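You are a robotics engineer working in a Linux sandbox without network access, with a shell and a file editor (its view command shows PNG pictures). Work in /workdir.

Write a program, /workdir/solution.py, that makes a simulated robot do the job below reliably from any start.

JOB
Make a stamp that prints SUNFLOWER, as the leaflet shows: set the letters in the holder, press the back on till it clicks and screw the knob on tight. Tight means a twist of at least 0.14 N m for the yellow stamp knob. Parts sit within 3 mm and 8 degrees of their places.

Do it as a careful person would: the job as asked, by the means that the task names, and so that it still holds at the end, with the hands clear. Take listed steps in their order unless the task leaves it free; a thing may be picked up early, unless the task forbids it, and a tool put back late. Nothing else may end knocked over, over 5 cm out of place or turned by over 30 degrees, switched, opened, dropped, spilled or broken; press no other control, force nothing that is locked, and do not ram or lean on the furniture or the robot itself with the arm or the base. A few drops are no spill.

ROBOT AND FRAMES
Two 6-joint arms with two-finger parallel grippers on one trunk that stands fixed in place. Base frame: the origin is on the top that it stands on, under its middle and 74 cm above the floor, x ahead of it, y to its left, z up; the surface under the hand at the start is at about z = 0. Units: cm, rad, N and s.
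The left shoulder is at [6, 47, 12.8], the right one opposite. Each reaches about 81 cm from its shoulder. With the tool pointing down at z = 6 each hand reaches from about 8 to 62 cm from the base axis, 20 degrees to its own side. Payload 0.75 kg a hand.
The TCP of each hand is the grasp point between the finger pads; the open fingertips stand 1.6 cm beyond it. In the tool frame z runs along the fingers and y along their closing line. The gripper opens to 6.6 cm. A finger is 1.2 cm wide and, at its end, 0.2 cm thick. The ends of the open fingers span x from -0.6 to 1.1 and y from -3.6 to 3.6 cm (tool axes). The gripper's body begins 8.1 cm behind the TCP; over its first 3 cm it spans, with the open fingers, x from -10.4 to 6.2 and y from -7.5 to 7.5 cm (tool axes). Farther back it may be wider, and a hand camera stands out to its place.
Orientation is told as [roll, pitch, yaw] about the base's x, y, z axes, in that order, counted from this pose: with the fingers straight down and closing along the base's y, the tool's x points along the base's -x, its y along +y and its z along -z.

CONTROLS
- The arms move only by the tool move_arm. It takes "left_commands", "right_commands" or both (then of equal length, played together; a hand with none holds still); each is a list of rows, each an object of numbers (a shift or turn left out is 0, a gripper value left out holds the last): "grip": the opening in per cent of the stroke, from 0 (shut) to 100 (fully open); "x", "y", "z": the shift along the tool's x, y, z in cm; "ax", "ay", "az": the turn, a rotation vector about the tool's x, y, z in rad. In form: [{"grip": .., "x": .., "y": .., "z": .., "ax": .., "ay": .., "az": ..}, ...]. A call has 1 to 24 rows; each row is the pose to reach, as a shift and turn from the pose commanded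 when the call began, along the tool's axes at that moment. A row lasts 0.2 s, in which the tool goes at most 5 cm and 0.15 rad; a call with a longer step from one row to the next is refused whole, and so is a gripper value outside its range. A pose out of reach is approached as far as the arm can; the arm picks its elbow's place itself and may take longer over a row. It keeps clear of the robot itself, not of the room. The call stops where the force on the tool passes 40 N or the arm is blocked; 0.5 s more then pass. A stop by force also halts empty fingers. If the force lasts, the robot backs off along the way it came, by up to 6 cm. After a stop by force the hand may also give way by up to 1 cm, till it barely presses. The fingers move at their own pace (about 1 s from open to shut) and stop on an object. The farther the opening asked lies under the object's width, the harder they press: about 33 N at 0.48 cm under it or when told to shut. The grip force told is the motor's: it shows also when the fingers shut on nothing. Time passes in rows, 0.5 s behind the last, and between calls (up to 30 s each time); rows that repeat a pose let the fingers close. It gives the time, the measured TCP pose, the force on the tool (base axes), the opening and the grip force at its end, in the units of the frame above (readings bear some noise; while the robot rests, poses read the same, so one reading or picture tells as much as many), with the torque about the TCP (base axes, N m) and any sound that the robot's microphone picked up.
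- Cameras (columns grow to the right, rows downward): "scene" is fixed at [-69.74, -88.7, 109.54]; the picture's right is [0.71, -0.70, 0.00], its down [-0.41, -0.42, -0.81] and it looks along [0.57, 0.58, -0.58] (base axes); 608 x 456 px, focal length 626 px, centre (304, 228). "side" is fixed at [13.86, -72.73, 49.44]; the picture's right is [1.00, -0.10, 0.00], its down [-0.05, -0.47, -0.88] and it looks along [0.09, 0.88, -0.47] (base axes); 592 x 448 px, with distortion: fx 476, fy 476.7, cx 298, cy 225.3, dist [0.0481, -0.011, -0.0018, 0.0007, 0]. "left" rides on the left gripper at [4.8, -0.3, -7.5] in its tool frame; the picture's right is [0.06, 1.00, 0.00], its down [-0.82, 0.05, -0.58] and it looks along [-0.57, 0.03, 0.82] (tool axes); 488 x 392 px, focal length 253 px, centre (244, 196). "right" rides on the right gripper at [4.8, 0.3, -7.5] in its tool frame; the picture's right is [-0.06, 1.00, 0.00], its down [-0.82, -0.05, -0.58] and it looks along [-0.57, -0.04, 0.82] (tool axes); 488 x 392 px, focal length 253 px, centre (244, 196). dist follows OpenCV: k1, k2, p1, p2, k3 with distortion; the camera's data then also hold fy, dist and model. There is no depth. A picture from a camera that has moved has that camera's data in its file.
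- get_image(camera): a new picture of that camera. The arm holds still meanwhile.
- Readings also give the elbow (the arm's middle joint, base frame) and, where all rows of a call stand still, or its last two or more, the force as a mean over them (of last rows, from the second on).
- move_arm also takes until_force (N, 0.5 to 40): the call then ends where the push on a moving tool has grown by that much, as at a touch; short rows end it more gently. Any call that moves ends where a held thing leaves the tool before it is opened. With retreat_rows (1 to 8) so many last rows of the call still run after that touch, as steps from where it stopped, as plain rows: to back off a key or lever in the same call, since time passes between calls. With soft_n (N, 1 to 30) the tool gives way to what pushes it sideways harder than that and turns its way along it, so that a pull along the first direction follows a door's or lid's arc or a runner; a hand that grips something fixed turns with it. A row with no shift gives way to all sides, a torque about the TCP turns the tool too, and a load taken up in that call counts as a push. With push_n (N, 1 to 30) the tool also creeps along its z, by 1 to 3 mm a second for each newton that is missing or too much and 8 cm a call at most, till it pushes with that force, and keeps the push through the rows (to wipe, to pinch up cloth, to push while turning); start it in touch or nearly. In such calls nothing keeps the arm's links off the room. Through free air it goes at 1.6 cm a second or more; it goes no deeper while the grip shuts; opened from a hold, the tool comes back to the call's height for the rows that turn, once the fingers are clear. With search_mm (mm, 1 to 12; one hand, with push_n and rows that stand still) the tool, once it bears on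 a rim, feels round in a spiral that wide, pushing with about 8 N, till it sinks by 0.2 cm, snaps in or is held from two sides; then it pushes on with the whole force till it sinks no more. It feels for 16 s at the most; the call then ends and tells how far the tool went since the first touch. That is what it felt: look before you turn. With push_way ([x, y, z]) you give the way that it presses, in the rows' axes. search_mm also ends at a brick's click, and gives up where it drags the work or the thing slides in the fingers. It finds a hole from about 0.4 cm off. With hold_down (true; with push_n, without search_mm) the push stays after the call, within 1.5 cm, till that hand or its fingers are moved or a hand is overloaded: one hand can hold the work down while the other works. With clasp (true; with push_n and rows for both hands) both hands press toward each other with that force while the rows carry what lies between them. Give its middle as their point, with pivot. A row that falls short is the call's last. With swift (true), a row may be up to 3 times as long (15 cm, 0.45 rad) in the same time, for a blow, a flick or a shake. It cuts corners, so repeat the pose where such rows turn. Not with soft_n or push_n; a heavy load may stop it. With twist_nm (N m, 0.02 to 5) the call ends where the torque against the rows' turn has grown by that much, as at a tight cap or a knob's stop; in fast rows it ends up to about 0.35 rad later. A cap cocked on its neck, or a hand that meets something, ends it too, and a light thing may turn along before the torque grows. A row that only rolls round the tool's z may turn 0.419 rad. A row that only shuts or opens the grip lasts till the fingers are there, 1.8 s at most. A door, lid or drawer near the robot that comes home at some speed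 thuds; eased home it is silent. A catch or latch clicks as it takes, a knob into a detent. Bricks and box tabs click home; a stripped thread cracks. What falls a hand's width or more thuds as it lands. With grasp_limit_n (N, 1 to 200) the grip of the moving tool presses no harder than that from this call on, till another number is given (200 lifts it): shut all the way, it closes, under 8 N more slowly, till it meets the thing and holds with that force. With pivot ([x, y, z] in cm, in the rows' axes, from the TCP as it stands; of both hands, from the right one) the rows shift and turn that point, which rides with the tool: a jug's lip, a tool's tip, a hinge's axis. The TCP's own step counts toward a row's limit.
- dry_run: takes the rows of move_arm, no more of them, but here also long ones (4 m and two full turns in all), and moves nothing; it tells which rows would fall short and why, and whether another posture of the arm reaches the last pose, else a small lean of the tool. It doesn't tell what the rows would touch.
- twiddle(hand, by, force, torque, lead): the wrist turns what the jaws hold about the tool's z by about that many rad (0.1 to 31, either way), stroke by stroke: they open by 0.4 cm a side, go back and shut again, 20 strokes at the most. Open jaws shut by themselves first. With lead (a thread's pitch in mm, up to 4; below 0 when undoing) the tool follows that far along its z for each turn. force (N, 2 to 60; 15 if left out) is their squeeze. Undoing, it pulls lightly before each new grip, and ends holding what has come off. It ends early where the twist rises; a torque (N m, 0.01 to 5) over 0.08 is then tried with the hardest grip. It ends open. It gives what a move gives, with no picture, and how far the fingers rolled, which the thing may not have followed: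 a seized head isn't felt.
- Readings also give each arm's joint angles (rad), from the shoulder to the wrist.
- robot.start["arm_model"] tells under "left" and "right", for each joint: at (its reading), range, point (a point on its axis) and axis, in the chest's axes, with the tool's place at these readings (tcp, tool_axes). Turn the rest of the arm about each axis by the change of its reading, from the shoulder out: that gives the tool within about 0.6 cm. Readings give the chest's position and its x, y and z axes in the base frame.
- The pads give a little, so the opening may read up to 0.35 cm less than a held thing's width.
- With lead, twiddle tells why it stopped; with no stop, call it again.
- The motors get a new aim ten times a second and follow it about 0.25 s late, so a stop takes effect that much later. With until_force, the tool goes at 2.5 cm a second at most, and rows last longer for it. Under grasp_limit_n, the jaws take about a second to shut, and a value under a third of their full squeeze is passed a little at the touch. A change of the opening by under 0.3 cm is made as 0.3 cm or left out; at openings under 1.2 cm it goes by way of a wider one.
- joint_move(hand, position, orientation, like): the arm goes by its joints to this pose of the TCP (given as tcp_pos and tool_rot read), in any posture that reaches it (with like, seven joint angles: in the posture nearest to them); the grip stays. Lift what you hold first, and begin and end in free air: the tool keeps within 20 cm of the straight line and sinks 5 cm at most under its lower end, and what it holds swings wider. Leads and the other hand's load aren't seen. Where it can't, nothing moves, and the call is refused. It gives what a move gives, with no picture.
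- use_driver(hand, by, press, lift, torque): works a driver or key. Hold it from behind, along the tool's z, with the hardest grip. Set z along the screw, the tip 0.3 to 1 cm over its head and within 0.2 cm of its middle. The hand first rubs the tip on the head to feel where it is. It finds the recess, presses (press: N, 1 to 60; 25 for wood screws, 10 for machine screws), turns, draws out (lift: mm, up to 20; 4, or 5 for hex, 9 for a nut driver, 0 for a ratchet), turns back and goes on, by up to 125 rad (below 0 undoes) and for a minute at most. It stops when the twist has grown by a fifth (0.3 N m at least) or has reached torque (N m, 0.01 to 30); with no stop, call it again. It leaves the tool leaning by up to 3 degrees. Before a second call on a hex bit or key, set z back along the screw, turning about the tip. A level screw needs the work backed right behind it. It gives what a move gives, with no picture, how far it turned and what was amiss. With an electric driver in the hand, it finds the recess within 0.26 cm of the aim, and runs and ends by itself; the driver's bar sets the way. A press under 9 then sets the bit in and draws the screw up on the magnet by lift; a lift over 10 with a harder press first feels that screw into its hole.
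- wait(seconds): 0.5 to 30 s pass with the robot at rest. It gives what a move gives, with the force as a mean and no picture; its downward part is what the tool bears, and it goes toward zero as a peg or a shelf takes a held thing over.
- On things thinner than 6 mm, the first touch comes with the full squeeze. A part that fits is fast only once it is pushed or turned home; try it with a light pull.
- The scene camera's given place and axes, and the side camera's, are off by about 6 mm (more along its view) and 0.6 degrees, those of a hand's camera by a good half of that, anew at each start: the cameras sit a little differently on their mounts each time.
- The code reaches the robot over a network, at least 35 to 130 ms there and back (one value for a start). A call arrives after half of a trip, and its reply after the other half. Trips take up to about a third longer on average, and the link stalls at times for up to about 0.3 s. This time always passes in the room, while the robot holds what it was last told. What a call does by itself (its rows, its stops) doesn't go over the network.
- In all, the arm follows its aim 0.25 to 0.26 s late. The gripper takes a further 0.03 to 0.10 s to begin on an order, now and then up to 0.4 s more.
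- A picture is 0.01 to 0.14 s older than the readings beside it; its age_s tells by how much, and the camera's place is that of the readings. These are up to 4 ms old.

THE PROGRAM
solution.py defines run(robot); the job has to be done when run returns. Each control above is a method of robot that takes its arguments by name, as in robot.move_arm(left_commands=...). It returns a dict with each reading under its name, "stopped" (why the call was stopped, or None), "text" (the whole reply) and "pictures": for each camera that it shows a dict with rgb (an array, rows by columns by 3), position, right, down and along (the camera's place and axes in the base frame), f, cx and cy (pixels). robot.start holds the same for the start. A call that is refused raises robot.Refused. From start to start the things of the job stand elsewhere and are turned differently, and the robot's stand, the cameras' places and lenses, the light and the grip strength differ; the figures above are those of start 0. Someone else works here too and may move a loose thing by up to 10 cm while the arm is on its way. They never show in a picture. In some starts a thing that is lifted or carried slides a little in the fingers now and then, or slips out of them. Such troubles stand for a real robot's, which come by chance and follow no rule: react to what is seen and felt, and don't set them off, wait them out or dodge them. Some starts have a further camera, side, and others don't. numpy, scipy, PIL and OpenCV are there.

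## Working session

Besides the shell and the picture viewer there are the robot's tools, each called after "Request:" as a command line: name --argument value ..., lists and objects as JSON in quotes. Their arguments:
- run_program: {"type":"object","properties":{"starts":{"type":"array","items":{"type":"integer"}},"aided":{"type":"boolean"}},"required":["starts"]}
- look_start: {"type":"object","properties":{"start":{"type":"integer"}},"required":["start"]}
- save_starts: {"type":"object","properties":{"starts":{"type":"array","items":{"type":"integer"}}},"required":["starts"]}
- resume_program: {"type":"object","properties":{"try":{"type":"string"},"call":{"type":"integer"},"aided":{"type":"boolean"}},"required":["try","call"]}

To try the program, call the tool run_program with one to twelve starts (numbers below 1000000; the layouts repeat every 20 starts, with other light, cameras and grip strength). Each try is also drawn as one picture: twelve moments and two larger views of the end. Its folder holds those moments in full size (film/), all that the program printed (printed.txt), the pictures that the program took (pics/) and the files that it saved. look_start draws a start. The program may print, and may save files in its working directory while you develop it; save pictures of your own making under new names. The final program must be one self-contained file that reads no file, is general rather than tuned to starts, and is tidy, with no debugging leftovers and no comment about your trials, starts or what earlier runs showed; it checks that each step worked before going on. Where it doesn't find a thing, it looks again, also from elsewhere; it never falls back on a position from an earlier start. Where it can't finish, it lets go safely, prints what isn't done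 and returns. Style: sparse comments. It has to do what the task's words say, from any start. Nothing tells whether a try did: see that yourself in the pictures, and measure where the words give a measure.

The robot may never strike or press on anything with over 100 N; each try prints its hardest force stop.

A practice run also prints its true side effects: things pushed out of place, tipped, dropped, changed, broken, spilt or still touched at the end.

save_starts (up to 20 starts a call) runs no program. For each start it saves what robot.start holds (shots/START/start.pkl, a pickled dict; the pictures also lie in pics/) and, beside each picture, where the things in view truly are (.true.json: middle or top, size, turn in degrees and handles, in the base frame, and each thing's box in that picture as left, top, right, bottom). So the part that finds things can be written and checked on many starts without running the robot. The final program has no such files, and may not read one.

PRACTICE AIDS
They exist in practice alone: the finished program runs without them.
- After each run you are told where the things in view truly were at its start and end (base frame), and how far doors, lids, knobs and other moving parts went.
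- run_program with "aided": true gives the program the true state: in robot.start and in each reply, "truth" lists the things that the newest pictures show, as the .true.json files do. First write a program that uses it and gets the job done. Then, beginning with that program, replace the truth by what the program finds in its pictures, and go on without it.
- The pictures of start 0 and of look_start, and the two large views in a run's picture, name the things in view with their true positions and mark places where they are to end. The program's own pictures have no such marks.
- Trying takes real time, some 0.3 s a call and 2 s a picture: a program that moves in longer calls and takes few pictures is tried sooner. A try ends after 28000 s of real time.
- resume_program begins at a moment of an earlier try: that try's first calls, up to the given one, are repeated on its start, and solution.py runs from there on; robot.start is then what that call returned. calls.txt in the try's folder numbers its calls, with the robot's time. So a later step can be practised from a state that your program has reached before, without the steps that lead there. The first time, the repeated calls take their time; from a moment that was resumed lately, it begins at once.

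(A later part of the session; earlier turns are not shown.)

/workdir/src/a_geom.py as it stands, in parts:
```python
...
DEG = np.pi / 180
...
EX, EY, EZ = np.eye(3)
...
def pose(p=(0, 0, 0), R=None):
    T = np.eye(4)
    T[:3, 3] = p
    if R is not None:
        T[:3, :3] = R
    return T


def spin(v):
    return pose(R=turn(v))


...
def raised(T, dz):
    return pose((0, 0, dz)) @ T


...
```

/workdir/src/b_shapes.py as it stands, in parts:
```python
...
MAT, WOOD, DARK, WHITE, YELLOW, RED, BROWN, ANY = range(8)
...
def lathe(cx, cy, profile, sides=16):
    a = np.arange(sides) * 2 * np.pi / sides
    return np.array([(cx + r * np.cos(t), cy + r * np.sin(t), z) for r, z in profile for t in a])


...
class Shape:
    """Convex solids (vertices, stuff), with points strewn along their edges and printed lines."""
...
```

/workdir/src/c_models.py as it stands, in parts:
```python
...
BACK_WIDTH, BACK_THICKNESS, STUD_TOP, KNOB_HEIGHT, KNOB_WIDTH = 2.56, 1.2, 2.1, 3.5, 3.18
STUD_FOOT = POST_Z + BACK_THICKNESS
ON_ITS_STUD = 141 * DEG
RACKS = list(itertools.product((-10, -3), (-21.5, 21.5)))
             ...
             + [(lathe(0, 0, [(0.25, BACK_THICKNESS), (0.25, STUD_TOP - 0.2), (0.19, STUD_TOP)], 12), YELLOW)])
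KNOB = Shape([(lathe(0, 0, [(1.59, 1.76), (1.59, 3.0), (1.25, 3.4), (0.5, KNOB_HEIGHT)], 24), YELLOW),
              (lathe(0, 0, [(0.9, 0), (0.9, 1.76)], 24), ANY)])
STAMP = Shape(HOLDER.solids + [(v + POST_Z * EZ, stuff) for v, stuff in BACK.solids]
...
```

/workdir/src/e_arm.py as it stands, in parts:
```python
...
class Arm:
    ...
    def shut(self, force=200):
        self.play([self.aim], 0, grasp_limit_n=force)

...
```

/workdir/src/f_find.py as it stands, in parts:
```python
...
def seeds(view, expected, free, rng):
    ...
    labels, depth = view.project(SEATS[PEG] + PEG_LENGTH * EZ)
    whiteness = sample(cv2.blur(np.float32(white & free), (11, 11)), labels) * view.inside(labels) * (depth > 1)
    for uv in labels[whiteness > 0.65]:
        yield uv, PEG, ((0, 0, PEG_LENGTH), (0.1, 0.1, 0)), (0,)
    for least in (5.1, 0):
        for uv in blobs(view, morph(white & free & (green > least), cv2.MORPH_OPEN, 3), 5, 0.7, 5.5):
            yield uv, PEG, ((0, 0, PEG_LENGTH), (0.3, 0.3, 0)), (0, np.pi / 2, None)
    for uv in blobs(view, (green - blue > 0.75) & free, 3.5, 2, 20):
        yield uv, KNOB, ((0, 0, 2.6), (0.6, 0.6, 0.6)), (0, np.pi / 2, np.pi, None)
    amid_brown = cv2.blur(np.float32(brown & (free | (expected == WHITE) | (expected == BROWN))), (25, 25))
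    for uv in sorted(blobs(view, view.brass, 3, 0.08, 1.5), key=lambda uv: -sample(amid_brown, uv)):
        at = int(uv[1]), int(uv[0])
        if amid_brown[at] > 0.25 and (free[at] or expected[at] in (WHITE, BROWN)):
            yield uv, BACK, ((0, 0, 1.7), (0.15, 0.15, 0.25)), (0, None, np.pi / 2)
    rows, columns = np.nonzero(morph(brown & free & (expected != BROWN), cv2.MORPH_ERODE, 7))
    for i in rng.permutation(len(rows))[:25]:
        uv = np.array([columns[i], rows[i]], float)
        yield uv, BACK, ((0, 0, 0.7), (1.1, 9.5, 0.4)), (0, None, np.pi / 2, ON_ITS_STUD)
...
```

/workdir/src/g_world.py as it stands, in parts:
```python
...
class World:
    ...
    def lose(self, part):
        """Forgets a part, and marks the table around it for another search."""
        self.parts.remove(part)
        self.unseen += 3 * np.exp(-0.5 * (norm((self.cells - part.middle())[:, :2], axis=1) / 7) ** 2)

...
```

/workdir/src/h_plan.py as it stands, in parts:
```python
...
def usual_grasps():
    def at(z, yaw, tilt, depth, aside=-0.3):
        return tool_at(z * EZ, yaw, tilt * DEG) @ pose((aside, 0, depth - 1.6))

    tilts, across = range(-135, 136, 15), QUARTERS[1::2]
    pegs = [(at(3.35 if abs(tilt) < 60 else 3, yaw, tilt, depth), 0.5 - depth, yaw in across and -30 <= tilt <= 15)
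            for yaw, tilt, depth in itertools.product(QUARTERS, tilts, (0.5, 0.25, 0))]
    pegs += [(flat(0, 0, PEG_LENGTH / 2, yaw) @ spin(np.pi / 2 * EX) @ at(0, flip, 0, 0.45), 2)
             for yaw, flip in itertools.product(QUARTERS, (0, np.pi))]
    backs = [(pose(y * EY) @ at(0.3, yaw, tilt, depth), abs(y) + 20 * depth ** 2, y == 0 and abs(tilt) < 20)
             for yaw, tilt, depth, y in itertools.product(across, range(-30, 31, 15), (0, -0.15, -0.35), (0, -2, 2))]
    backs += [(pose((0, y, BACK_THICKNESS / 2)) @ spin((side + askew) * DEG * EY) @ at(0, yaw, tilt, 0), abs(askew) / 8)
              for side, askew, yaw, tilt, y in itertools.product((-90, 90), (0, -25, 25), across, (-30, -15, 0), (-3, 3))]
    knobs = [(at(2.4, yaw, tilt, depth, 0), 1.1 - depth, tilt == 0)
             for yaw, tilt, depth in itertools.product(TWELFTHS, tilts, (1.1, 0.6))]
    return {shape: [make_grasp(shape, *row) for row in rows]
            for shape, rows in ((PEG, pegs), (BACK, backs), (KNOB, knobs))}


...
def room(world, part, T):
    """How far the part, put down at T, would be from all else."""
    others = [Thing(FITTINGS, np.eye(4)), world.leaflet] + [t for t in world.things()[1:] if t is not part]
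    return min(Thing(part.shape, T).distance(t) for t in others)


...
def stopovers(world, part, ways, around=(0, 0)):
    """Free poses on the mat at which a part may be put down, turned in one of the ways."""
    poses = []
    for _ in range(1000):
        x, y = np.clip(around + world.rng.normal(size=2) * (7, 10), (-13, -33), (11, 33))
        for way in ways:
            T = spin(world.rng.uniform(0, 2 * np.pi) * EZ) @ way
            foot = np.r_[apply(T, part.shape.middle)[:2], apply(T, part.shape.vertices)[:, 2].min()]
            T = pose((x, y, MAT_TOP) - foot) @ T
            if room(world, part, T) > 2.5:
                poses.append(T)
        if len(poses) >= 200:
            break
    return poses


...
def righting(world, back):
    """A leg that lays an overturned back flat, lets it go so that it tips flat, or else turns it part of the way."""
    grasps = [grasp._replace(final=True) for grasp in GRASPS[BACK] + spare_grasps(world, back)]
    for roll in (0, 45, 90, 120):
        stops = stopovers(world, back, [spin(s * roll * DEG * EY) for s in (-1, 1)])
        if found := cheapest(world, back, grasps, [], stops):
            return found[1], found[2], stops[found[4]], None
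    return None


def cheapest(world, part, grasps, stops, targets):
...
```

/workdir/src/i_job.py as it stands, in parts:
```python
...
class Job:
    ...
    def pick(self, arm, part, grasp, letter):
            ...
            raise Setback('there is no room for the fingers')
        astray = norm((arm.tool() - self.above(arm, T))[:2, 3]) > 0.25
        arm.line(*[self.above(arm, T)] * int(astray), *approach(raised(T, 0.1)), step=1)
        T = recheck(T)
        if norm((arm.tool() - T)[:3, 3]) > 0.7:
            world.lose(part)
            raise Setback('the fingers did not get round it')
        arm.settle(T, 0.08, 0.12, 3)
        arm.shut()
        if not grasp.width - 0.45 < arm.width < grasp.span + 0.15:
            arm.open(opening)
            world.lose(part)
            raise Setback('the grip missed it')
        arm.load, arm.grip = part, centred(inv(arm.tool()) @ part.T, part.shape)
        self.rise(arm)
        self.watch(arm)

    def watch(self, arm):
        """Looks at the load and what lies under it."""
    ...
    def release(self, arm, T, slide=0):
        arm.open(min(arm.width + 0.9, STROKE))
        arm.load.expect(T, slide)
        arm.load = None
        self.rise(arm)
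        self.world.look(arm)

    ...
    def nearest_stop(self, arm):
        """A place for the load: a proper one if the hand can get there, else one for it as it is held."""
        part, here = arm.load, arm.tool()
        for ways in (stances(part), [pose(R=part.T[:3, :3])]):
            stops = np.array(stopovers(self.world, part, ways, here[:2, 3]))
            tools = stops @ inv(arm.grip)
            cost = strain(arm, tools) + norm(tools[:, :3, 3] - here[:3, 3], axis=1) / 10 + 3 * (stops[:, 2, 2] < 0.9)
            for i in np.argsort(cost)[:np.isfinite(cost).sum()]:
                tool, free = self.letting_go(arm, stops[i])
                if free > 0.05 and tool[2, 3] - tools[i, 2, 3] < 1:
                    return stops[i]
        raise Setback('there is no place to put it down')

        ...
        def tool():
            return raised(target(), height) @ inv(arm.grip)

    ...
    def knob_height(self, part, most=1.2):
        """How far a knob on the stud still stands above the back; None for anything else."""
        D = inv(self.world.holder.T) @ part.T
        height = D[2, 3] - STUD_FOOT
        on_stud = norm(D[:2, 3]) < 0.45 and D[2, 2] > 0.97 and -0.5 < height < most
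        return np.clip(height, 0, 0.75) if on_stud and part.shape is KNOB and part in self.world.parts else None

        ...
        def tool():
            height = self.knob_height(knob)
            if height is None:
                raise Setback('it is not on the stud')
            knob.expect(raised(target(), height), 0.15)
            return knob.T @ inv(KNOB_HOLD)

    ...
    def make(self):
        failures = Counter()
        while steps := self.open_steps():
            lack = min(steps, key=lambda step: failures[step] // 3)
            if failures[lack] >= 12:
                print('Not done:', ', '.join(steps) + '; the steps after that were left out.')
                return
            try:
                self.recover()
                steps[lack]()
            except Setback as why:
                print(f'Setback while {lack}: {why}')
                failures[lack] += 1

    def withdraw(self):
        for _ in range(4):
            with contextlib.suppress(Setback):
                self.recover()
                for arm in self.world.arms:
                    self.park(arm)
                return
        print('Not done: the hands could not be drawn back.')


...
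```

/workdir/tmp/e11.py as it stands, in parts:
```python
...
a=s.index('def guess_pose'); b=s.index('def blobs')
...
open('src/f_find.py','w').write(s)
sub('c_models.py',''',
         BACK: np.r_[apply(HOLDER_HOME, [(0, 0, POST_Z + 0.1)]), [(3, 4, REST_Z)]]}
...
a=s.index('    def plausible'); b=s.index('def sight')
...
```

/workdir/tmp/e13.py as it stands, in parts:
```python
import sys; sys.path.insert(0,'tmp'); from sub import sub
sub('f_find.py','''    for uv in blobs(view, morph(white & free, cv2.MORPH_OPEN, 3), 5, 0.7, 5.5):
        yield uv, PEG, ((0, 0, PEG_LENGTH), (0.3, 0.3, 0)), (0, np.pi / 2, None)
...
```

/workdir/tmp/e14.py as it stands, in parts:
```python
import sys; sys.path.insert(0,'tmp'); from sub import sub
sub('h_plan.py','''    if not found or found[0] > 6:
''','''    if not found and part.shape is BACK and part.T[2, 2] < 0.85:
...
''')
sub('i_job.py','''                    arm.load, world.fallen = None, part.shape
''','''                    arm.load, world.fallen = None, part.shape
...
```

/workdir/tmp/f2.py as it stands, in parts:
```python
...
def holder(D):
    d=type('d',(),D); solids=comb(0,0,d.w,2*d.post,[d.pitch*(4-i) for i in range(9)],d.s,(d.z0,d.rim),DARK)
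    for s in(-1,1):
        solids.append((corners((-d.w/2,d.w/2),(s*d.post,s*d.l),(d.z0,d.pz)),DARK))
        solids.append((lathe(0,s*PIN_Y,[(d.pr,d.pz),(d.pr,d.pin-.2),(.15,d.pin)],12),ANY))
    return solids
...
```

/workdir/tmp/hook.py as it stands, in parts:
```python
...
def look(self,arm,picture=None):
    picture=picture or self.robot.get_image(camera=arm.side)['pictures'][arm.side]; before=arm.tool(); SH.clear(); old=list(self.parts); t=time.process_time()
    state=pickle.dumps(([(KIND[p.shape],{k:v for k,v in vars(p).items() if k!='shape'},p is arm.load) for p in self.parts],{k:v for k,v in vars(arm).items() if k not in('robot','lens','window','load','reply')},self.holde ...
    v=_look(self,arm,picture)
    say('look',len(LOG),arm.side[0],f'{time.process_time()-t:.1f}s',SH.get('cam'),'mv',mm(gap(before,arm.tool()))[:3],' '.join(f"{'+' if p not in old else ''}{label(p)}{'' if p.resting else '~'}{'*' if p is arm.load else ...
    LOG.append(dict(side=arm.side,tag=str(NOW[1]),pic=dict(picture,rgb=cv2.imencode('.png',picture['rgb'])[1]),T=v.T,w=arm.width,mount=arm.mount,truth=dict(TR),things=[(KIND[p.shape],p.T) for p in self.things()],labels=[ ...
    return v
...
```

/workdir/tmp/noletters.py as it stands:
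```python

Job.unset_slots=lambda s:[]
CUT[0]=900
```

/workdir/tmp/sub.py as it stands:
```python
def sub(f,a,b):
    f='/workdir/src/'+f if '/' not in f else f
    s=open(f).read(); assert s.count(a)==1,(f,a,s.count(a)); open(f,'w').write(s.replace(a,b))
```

```bash
cd /workdir; cp -r src old/src_e14; cat > tmp/e15.py <<'EOF'
import sys; sys.path.insert(0,'tmp')
from sub import sub
sub('c_models.py','''KNOB = Shape([(lathe(0, 0, [(1.59, 1.76), (1.59, 3.0), (1.25, 3.4), (0.5, KNOB_HEIGHT)], 24), YELLOW),
              (lathe(0, 0, [(0.9, 0), (0.9, 1.76)], 24), ANY)])''','''KNOB = Shape([(lathe(0, 0, [(0.9, 1.12), (1.59, 1.72), (1.59, 3.05), (1.25, 3.4), (0.35, KNOB_HEIGHT)], 24), YELLOW),
              (lathe(0, 0, [(0.9, 0), (0.9, 1.12)], 24), ANY)])''')
sub('c_models.py','ON_ITS_STUD = 141 * DEG','ON_ITS_STUD, ON_ITS_STEM = 141 * DEG, 68 * DEG')
sub('f_find.py','(0, np.pi / 2, np.pi, None)\n    amid_brown','(0, np.pi / 2, ON_ITS_STEM, np.pi, None)\n    amid_brown')
sub('i_job.py','''                arm.shut()
                part.T = arm.tool() @ arm.grip
                if arm.width < 0.8:
                    world.lose(part)
                    arm.load, world.fallen = None, part.shape
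                elif self.knob_height(part, 2) is not None:
                    self.release(arm, part.T, 0.5)
''','''                arm.shut()
                if arm.width < 0.8:
                    part.T = arm.tool() @ arm.grip
                    world.lose(part)
                    arm.load, world.fallen = None, part.shape
                elif part.shape is KNOB:
                    world.look(arm)
                    if self.knob_height(part, 2 if arm.grip_seen else 3.5) is not None:
                        self.release(arm, world.holder.T @ pose((STUD_FOOT + 0.5) * EZ), 0.5)
''')
sub('h_plan.py','''    knobs = [(at(2.4''','''    backs += [(pose((0, y, BACK_THICKNESS)) @ spin(np.pi * EY) @ at(0.3, yaw, tilt, depth), 1 + 20 * depth ** 2)
              for yaw, tilt, depth, y in itertools.product(across, (-30, -15, 0), (0, -0.25), (-3, 0, 3))]
    knobs = [(at(2.4''')
sub('h_plan.py','''    poses = []
    for _ in range(1000):
''','''    poses = []
    for attempt in range(1000):
''')
sub('h_plan.py','''            if room(world, part, T) > 2.5:
                poses.append(T)
''','''            if room(world, part, T) > (2.5 if len(poses) > attempt / 25 - 8 else 1.2):
                poses.append(T)
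''')
sub('h_plan.py','''    for roll in (0, 45, 90, 120):
        stops = stopovers(world, back, [spin(s * roll * DEG * EY) for s in (-1, 1)])
''','''    for roll in (0, 45, 90, 135):
        stops = [raised(T, 0.7 * (roll > 0)) for T in stopovers(world, back, [spin(s * roll * DEG * EY) for s in (-1, 1)])]
''')
EOF
python tmp/e15.py; cat src/e_arm.py; cat tmp/hook.py
```

```text
# -------------------------------------------------------------------- arms

STROKE = 6.6
JOINT_STEP = np.array([0.07, 0.06, 0.09, 0.12, 0.12, 0.13])
JOINT_STIFFNESS = np.array([360, 360, 400, 140, 140, 140])


class Setback(Exception):
    """A step went wrong; another attempt may put it right."""


def fit_mount(view, width):
    """The camera's pose in the tool's frame, from the outlines of the fingers."""
    points, runs = [], []
    for s in FINGERS:
        for a, b in finger_outline(s):
            p = spread(a, b, 0.2) + (0, s * width / 2, 0)
            points.append(p)
            runs.append(p + 0.01 * (b - a))
    points, runs = np.vstack(points), np.vstack(runs)
    prior, info, hand = view.T, sigmas(0.35, 0.35), Thing(None, np.eye(4))
    uv = view.project(points)[0]
    across = unit(view.project(runs)[0] - uv)[:, ::-1] * [1, -1]
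    across[view.cast(uv + 1.5 * across, fingers_at(np.eye(4), width))[1] >= 0] *= -1
    shifts = corners(np.arange(-12, 13) / 10, np.arange(-12, 13) / 10, np.arange(-6, 7) / 4)
    uv = view.project(points - shifts[:, None] @ prior[:3, :3].T)[0]
    dark = cv2.GaussianBlur(view.suits[..., DARK] - 0.3 * view.rgb.mean(2) / 100, (0, 0), 1.5)
    score = (sample(dark, uv - 3 * across) - sample(dark, uv + 3 * across)).clip(-0.5, 0.5).sum(1)
    view.T = prior @ pose(shifts[np.argmax(score - 2 * (shifts ** 2).sum(1))])
    n = len(points)
    edges = Edges(points, across, np.tile((DARK, ANY), (n, 1)), np.ones(n), np.zeros(n, bool))
    for reach in (5, 3, 2, 2):
        marks = find_marks(view, hand, pick(edges, view.inside(view.project(points)[0], 6)), reach)
        for band in np.geomspace(1.5 * reach, 0.5 * reach, 5):
            residual, J, _ = misfit(view, hand, marks)
            w = trust(residual, marks, band)
            view.T = nudge(view.T, np.linalg.solve(J.T * w @ J + info, info @ gap(view.T, prior) - J.T @ (w * residual)))
    return view.T


class Arm:
    """One arm. Poses are true ones in the board's frame; the readings' errors are learnt from pictures."""

    def __init__(self, robot, side, base):
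        self.robot, self.side = robot, side
        self.sign = 1 if side == 'left' else -1
        self.shoulder = pose((6, 47 * self.sign, 12.8))
        self.stand = base @ self.shoulder
        self.errors = np.zeros(9)
        self.doubt = np.diag(np.r_[[0.025] * 3, [0.05] * 3, 1.5, 1.5, 0.3] ** 2)
        self.rest = np.zeros(6)
        self.drag = np.zeros((6, 2))
        self.drag_doubt = np.array([np.diag(v) ** 2.0 for v in ((1, 1), (8, 5), (4, 2), (1, 1), (2, 1), (1, 1))])
        self.read(robot.start)
        self.aim = self.shoulder @ forward(self.q)
        self.synced, self.clicked = False, False
        self.load, self.grip, self.grip_seen = None, None, False
        view = View(robot.start['pictures'][side])
        view.T = inv(self.aim) @ view.told
        self.mount = fit_mount(view, self.width)
        view.fingers = fingers_at(inv(self.mount), STROKE)
        self.lens, self.window = view, cv2.blur(cv2.erode(contours(view)[..., 3], np.ones((21, 21))), (9, 9))

    def read(self, reply):
        """Takes the joint readings, sharpened by the finer reading of the TCP."""
        s = -self.sign
        q = np.array(reply[self.side + '_joint angles'])[[0, 1, 3, 4, 5, 6]] * [s, 1, 1, s, 1, s]
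        points, axes, T = chain(q)
        J = np.cross(axes, T[:3, 3] - points).T
        miss = reply[self.side + '_tcp_pos'] - self.shoulder[:3, 3] - T[:3, 3]
        self.q = q + J.T @ np.linalg.solve(J @ J.T + 25 ** 2 * np.eye(3), miss)
        self.width, self.reply = reply[self.side + '_width'], reply

    def modelled(self, q, errors):
        return pose(errors[6:]) @ self.stand @ forward(q + errors[:6])

    def tool(self, q=None):
        return nudge(self.modelled(self.q if q is None else q, self.errors), self.rest)

    def solve(self, poses):
        """The readings at which the tool is at the poses, and how far these are inside the joints' ranges."""
        q = inverse(inv(self.stand) @ pose(-self.errors[6:]) @ poses @ inv(nudge(np.eye(4), self.rest)))
        q -= self.errors[:6]
        return q, self.slack(q)

    def slack(self, q):
        low, high = JOINT_RANGES[self.side]
        return (np.minimum(q - low, high - q) * [3, 1, 1, 1, 1, 1]).min(1)

    def joints(self, T):
        q, slack = self.solve(T[None])
        if slack[0] < -0.04:
            raise Setback('a pose is out of reach')
        return q[0]

    def learn(self, camera, predicted, J, covariance, for_good):
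        if for_good:
            gain = self.doubt @ J.T @ np.linalg.inv(covariance)
            self.errors = self.errors + gain @ gap(predicted, camera)
            self.doubt = self.doubt - gain @ J @ self.doubt
        self.rest = gap(self.modelled(self.q, self.errors), camera @ inv(self.mount))

    def expected_camera(self):
        """The camera's pose, its derivative by the errors and its covariance."""
        T = self.modelled(self.q, self.errors) @ self.mount
        J = np.array([gap(T, self.modelled(self.q, self.errors + 1e-5 * e) @ self.mount) for e in np.eye(9)]).T / 1e-5
        return T, J, J @ self.doubt @ J.T + np.linalg.inv(sigmas(0.12, 0.3))

    def lead(self, q, way):
        """The order that brings the joints to q against sag and friction, moving in the given directions."""
        far = norm(forward(q)[:2, 3]) - 45
        sag = np.array([0, 20 + 0.65 * far, 6.7, 0, -0.5, 0])
        friction = np.array([3.2, 20 + 0.33 * far, 7.5, 2.5, 3.3, 4])
        return q + (way * (friction + self.drag[:, 1]) - sag - self.drag[:, 0]) / 1000

    def learn_drag(self, before, q):
        for j in np.nonzero(abs(q - before) > 0.02)[0]:
            h, doubt = np.array([1, -np.sign(q[j] - before[j])]), self.drag_doubt[j]
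            gain = doubt @ h / (h @ doubt @ h + 4)
            self.drag[j] += gain * np.clip(1000 * (self.q[j] - q[j]), -12, 12)
            doubt += 0.03 * np.eye(2) - np.outer(gain, h @ doubt)

    def play(self, poses, grip=None, **options):
        """One call through poses given as the robot reads them. Returns why it stopped, if it did."""
        rows = [dict(zip(('x', 'y', 'z', 'ax', 'ay', 'az'), gap(self.aim, T).tolist())) for T in poses]
        if grip is not None:
            rows[0]['grip'] = float(np.clip(100 * grip / STROKE, 0, 100))
        try:
            self.read(self.robot.move_arm(**{self.side + '_commands': rows}, **options))
        except self.robot.Refused as refusal:
            raise Setback(f'a move was refused: {refusal}') from None
        text, measured = self.reply['text'], self.shoulder @ forward(self.q)
        self.clicked |= 'snap' in text or 'click' in text
        lag = gap(measured, poses[-1])
        short = 'out of reach' in text or norm(lag[:3]) > 5 or norm(lag[3:]) > 0.4
        halted = short or 'commanded pose is now' in text
        self.aim = measured if halted else poses[-1]
        self.synced &= not (halted or self.reply['stopped'])
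        return self.reply['stopped'] or short and 'the arm fell short of a pose'

    def order(self, orders, grip=None):
        poses, last = [], self.aim
        for q in orders:
            T = self.shoulder @ forward(q)
            d = gap(last, T)
            n = int(max(norm(d[:3]) / 4.8, norm(d[3:]) / 0.145)) + 1
            poses += [nudge(last, d * (i + 1) / n) for i in range(n)]
            last = T
        for i in range(0, len(poses), 24):
            if why := self.play(poses[i:i + 24], grip):
                raise Setback(why)

    def follow(self, path, grip=None, hold=0, extra=0):
        """Moves through joint readings, leading each joint by its friction."""
        orders, last = [], self.q
        for q in path:
            way = np.clip((q - last) / 0.0015, -1, 1)
            if not orders and len(path) > 1:
                orders.append(self.lead(last, way))
            orders.append(self.lead(q, way) + extra)
            last = np.where(abs(way) == 1, q, last)
        self.order(orders + orders[-1:] * hold, grip)

    def sync(self):
        """Rises a little by an absolute order, after which the commanded pose is known exactly."""
        aim = raised(self.shoulder @ forward(self.lead(self.q, 0)), 0.5)
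        angles = Rotation.from_matrix(aim[:3, :3] @ DOWN).as_euler('xyz')
        with contextlib.suppress(self.robot.Refused):
            self.read(self.robot.joint_move(hand=self.side, position=aim[:3, 3].tolist(), orientation=angles.tolist()))
            self.aim, self.synced = aim, True

    def swing(self, path, grip=None):
        before = self.q if len(path) < 5 else path[-5]
        self.follow(path, grip)
        self.learn_drag(before, path[-1])

    def line(self, *goals, step=1.5, hold=0):
        start, path = self.tool(), []
        for T in goals:
            d = gap(start, T)
            n = int(max(norm(d[:3]) / step, norm(d[3:]) / 0.1)) + 1
            path += [self.joints(nudge(start, d * t)) for t in eased(n)]
            start = T
        self.follow(path, hold=hold)

    def settle(self, T, across=0.06, upward=0.15, tries=4):
        q, extra = self.joints(T), np.zeros(6)
        for _ in range(tries):
            miss = T[:3, 3] - self.tool()[:3, 3]
            if norm(miss[:2]) < across and abs(miss[2]) < upward:
                break
            wanted = q - self.q
            self.follow([q], extra=extra * (extra * wanted > 0))
            extra = np.clip(0.6 * (q - self.q), -0.005, 0.005) * (wanted * (q - self.q) > 0) * [0, 1, 1, 0, 0, 0]
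            self.drag[0, 0] += np.clip(500 * (self.q[0] - q[0]), -2, 2)

    def shut(self, force=200):
        self.play([self.aim], 0, grasp_limit_n=force)

    def open(self, width):
        for _ in range(3):
            self.play([self.aim], width)
            if self.width > width - 0.3:
                return
        raise Setback('the fingers do not open')

    def wrench(self):
        return np.r_[self.reply[self.side + '_ft_force'], self.reply[self.side + '_ft_torque']]

    def bear(self, force):
        """Changes the order so that the tool presses straight down with about that force."""
        points, axes, T = chain(self.q)
        J = np.c_[np.cross(axes, T[:3, 3] - points) / 100, axes]
        excess = J @ (self.wrench() - np.r_[force * EZ, 0 * EZ])
        ordered = inverse((inv(self.shoulder) @ self.aim)[None])[0]
        self.order([ordered + np.clip(excess / JOINT_STIFFNESS, -0.02, 0.02)] * 3)

    def roll(self, angle, sink=0, step=0.4, **options):
        n = int(abs(angle) / step) + 1
        return self.play([nudge(self.aim, np.r_[0, 0, sink, 0, 0, angle] * (i + 1) / n) for i in range(n)], **options)


def eased(n):
    """Fractions of a way in about n steps, the first and last ones shorter."""
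    steps = np.r_[0.5, np.ones(n - 1), 0.5, 0.25] if n > 1 else np.array([2.0, 1.0])
    return np.cumsum(steps) / steps.sum()


import pickle,time,sys,traceback
CUT=[1300]; MOVES=[]; LOG=[]; OUT=open('log.txt','w'); NOW=[0.,0]; TR={}; T0=time.time()
def say(*a): print(f'{NOW[0]:6.1f} c{NOW[1]}',*[np.round(x,2).tolist() if isinstance(x,(np.ndarray,float)) else x for x in a],file=OUT,flush=True)
def truth(reply): return {t['name']:t for t in reply.get('truth',[])} if not isinstance(reply.get('truth'),dict) else {t['name']:t for t in reply['truth']['things']}
class Spy:
    def __init__(s,r): s.r=r; s.start=r.start; s.Refused=r.Refused; s.f=open('texts.txt','w'); TR.update(truth(r.start))
    def __getattr__(s,k):
        def call(**a):
            r=getattr(s.r,k)(**a); NOW[1]+=1; NOW[0]=r.get('time',NOW[0]) or NOW[0]; TR.update(truth(r)); s.last=r
            t=[l for l in r['text'].split('\n') if not l.startswith(('left_','right_','chest','left joints','right joints','stops so far'))]
            if NOW[0]>CUT[0]: CUT[0]=1e9; raise KeyboardInterrupt
            side='left' if 'left_commands' in a or a.get('hand')=='left' else 'right'
            print(NOW[1],k,side if k!='get_image' else '',{x:(len(y) if 'commands' in x else y) for x,y in a.items() if x not in('position','orientation')},*([r[side+x] for x in('_tcp_pos','_ft_force','_ft_torque','_width')] if k!='get_image' else []),' | '.join(t)[:400],file=s.f,flush=True)
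            if len(t)>1 and k!='get_image': say('   !!',' | '.join(t[1:])[:200])
            return r
        return call
KIND={PEG:'peg',BACK:'back',KNOB:'knob',HOLDER:'holder',STAMP:'stamp',BOARD:'board'}
def label(p):
    if p.shape is not PEG: return KIND[p.shape]
    l=list(GLYPHS)[p.ink.max(1).argmax()]; return l if p.reads(l) else l.lower()+'?'
def offset():
    return np.r_[TR['stamp board']['centre'][:2],0] if 'stamp board' in TR else None
def err(p):
    B=offset()
    if B is None: return ''
    d,n=min((norm(np.array(t['centre'])-B-p.middle()),n) for n,t in TR.items() if KIND[p.shape] in n) if any(KIND[p.shape] in n for n in TR) else (99,'')
    return f'/{n[7] if p.shape is PEG else ""}{d*10:.0f}'
def mm(d): return (d*[10,10,10,1000,1000,1000]).round(1)
def wrapm(cls,name,before=None,after=None):
    f=getattr(cls,name) if isinstance(cls,type) else cls[name]
    def g(*a,**k):
        if before: before(*a,**k)
        r=f(*a,**k)
        if after: after(r,*a,**k)
        return r
    if isinstance(cls,type): setattr(cls,name,g)
    else: cls[name]=g
SH={}
_look=World.look
def look(self,arm,picture=None):
    picture=picture or self.robot.get_image(camera=arm.side)['pictures'][arm.side]; before=arm.tool(); SH.clear(); old=list(self.parts); t=time.process_time()
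    state=pickle.dumps(([(KIND[p.shape],{k:v for k,v in vars(p).items() if k!='shape'},p is arm.load) for p in self.parts],{k:v for k,v in vars(arm).items() if k not in('robot','lens','window','load','reply')},self.holder.T,KIND[self.holder.shape]))
    v=_look(self,arm,picture)
    say('look',len(LOG),arm.side[0],f'{time.process_time()-t:.1f}s',SH.get('cam'),'mv',mm(gap(before,arm.tool()))[:3],' '.join(f"{'+' if p not in old else ''}{label(p)}{'' if p.resting else '~'}{'*' if p is arm.load else ''}:{SH.get(id(p),0):.2f}{err(p)}" for p in self.parts if id(p) in SH or p not in old),*[f'LOST {label(p)}:{SH.get(id(p),0):.2f}{err(p)}' for p in old if p not in self.parts])
    LOG.append(dict(side=arm.side,tag=str(NOW[1]),pic=dict(picture,rgb=cv2.imencode('.png',picture['rgb'])[1]),T=v.T,w=arm.width,mount=arm.mount,truth=dict(TR),things=[(KIND[p.shape],p.T) for p in self.things()],labels=[label(p) for p in self.parts],B=offset(),state=state))
    return v
World.look=look
wrapm(World,'refit',after=lambda r,s,v,p,*a:SH.update({id(p):r[0]}))
def _al(r,movers,*a):
    if isinstance(movers[0][0],View): SH['cam']=f'{r[1][0,0]:.2f}/{r[1][0,1]:.0f} h{r[1][1,1]:.0f}'
wrapm(globals(),'align',after=_al)
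wrapm(globals(),'plan',before=lambda *a:SH.update(t=time.process_time()),after=lambda r,w,p,t:r and say('PLAN',label(p),p.middle(),f'up{p.T[2,2]:.2f}',r[0].side,'pitch',np.arcsin((p.T@r[1].T)[2,0])/DEG,'cost',r[1].cost,'final' if r[2] is None else ('stop',r[2][:3,3].round(1).tolist(),round(r[2][2,2],2)),f"{time.process_time()-SH['t']:.1f}s"))
for n in('set_letter','press_back','screw_knob','inspect','scan','put_down','tighten','start_knob'):
    wrapm(Job,n,before=lambda s,*a,n=n:say('>>',n,*[label(x) if isinstance(x,Thing) else x for x in a if not isinstance(x,(Arm,np.ndarray))]))
def _rel(tag):
    def f(r,s,arm,target,*a):
        if arm.load: say('  ',tag,mm(gap(target(),arm.tool()@arm.grip)),arm.wrench()[:3])
    return f
wrapm(Job,'lower',after=_rel('lower')); wrapm(Job,'feel_in',before=lambda *a:_rel('before')(None,*a),after=_rel('felt'))
wrapm(Job,'pick',after=lambda r,s,arm,p,g,l:say('   picked',arm.width,mm(gap(g.T,inv(arm.grip)))))
wrapm(Arm,'bear',after=lambda r,a,f:say('   bear',f,a.wrench(),a.tool()[:3,3]))
wrapm(Arm,'roll',after=lambda r,a,*x,**k:say('   roll',x[0],a.q[5],a.wrench(),a.width,a.tool()[:3,3]))
_order=Arm.order
def order(self,orders,grip=None):
    q=self.q; _order(self,orders,grip)
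    MOVES.append(dict(side=self.side,call=NOW[1],who=[f.name for f in traceback.extract_stack()[-7:-1]],q0=q,orders=np.array(orders),q1=self.q,w=self.wrench(),drag=self.drag.copy(),load=bool(self.load),raw=self.reply[self.side+'_joint angles']))
Arm.order=order
def _init(self,*a):
    Exception.__init__(self,*a); say('SETBACK',*a,[f.name for f in traceback.extract_stack()[-5:-1]]); BACKS.append(f'{NOW[0]:.0f}:{a[0][:28]}')
BACKS=[]; Setback.__init__=_init
_run=run
import builtins
def print(*a,**k):
    if not str(a[0]).startswith('Setback'): builtins.print(*a,**k)
def run(robot):
    try: _run(Spy(robot))
    except KeyboardInterrupt: print('CUT')
    finally:
        pickle.dump(LOG,open('log.pkl','wb')); pickle.dump(MOVES,open('moves.pkl','wb')); print(f't{NOW[0]:.0f} real{time.time()-T0:.0f} cpu{time.process_time():.0f} looks{len(LOG)}',BACKS[:12])
```

```bash
cd /workdir; cat > tmp/e16.py <<'EOF'
import sys; sys.path.insert(0,'tmp')
from sub import sub
sub('i_job.py','''            stops = np.array(stopovers(self.world, part, ways, here[:2, 3]))
            tools''','''            stops = np.array(stopovers(self.world, part, ways, here[:2, 3]))
            if not len(stops):
                continue
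            tools''')
sub('i_job.py','except Setback as why:','except (Setback, ValueError) as why:')
sub('i_job.py','contextlib.suppress(Setback):','contextlib.suppress(Setback, ValueError):')
sub('h_plan.py','''        if found := cheapest(world, back, grasps, [], stops):''','''        if stops and (found := cheapest(world, back, grasps, [], stops)):''')
EOF
python tmp/e16.py; cat >> tmp/hook.py <<'EOF'

_tb=Job.make
import sys as _sys
def print(*a,**k):
    if not str(a[0]).startswith('Setback'): builtins.print(*a,**k)
    elif isinstance(_sys.exception(),ValueError): builtins.print('VALUEERROR',traceback.format_exc()[-700:])
EOF
python --version; ./mk.sh tmp/hook.py tmp/drop.py tmp/noletters.py; cat tmp/rb.py | head -30; ls
```

```text
Python 3.13.15
2193 solution.py
# rediscovery benchmark: remove one part from the state and see whether the look finds it again
from replay import *
import time
def truthof(e,want): return next((np.array(v['centre'])-e['B'] for n,v in e['truth'].items() if f'letter {want.lower()} ' in n or want in ('back','knob') and want in n),None)
def trial(e,want):
    w,a=restore(e); c=truthof(e,want); kind=want if len(want)>1 else 'peg'
    if c is None or a.load and KIND[a.load.shape]==kind and norm(a.load.middle()-c)<9 and (kind!='peg' or label(a.load)==want): return None
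    v=mkview(e); uv,d=v.project(c)
    if d<1 or not v.inside(uv,10) or v.cast(uv[None],v.hand())[1][0]>=0: return None
    w.parts=[p for p in w.parts if p is a.load or not(KIND[p.shape]==kind and norm(p.middle()-c)<(1.45 if kind=='peg' else 99))]; old=list(w.parts)
    t=time.process_time(); w.look(a,picture(e)); t=time.process_time()-t
    new=[p for p in w.parts if p not in old]; hit=[p for p in new if KIND[p.shape]==kind and norm(p.middle()-c)<2.5]
    ghosts=[f'GHOST {label(p)}{p.middle().round(1)}' for p in new if err(e,p)>1.2 and p not in hit]
    return norm(c-v.T[:3,3]),(f"{label(hit[0])}{'' if hit[0].resting else '~'}/{10*norm(hit[0].middle()-c):.0f}"+(f'u{hit[0].T[2,2]:.1f}' if hit[0].T[2,2]<.9 else '') if hit else '-'),ghosts,t
if __name__=='__main__':
    for spec in sys.argv[1:]:
        run,want,a,b,*mx=spec.split(':'); L=entries(run); out=[]
        for i in range(int(a),min(int(b),len(L))):
            r=trial(L[i],want)
            if r: out.append(f'{i}({r[0]:.0f}):{r[1]}'+''.join(r[2]))
            if len(out)>=int(mx[0] if mx else 14): break
        print(spec,*out,flush=True)
mk.sh
old
pics
runs
shots
solution.py
src
start0
tmp
```

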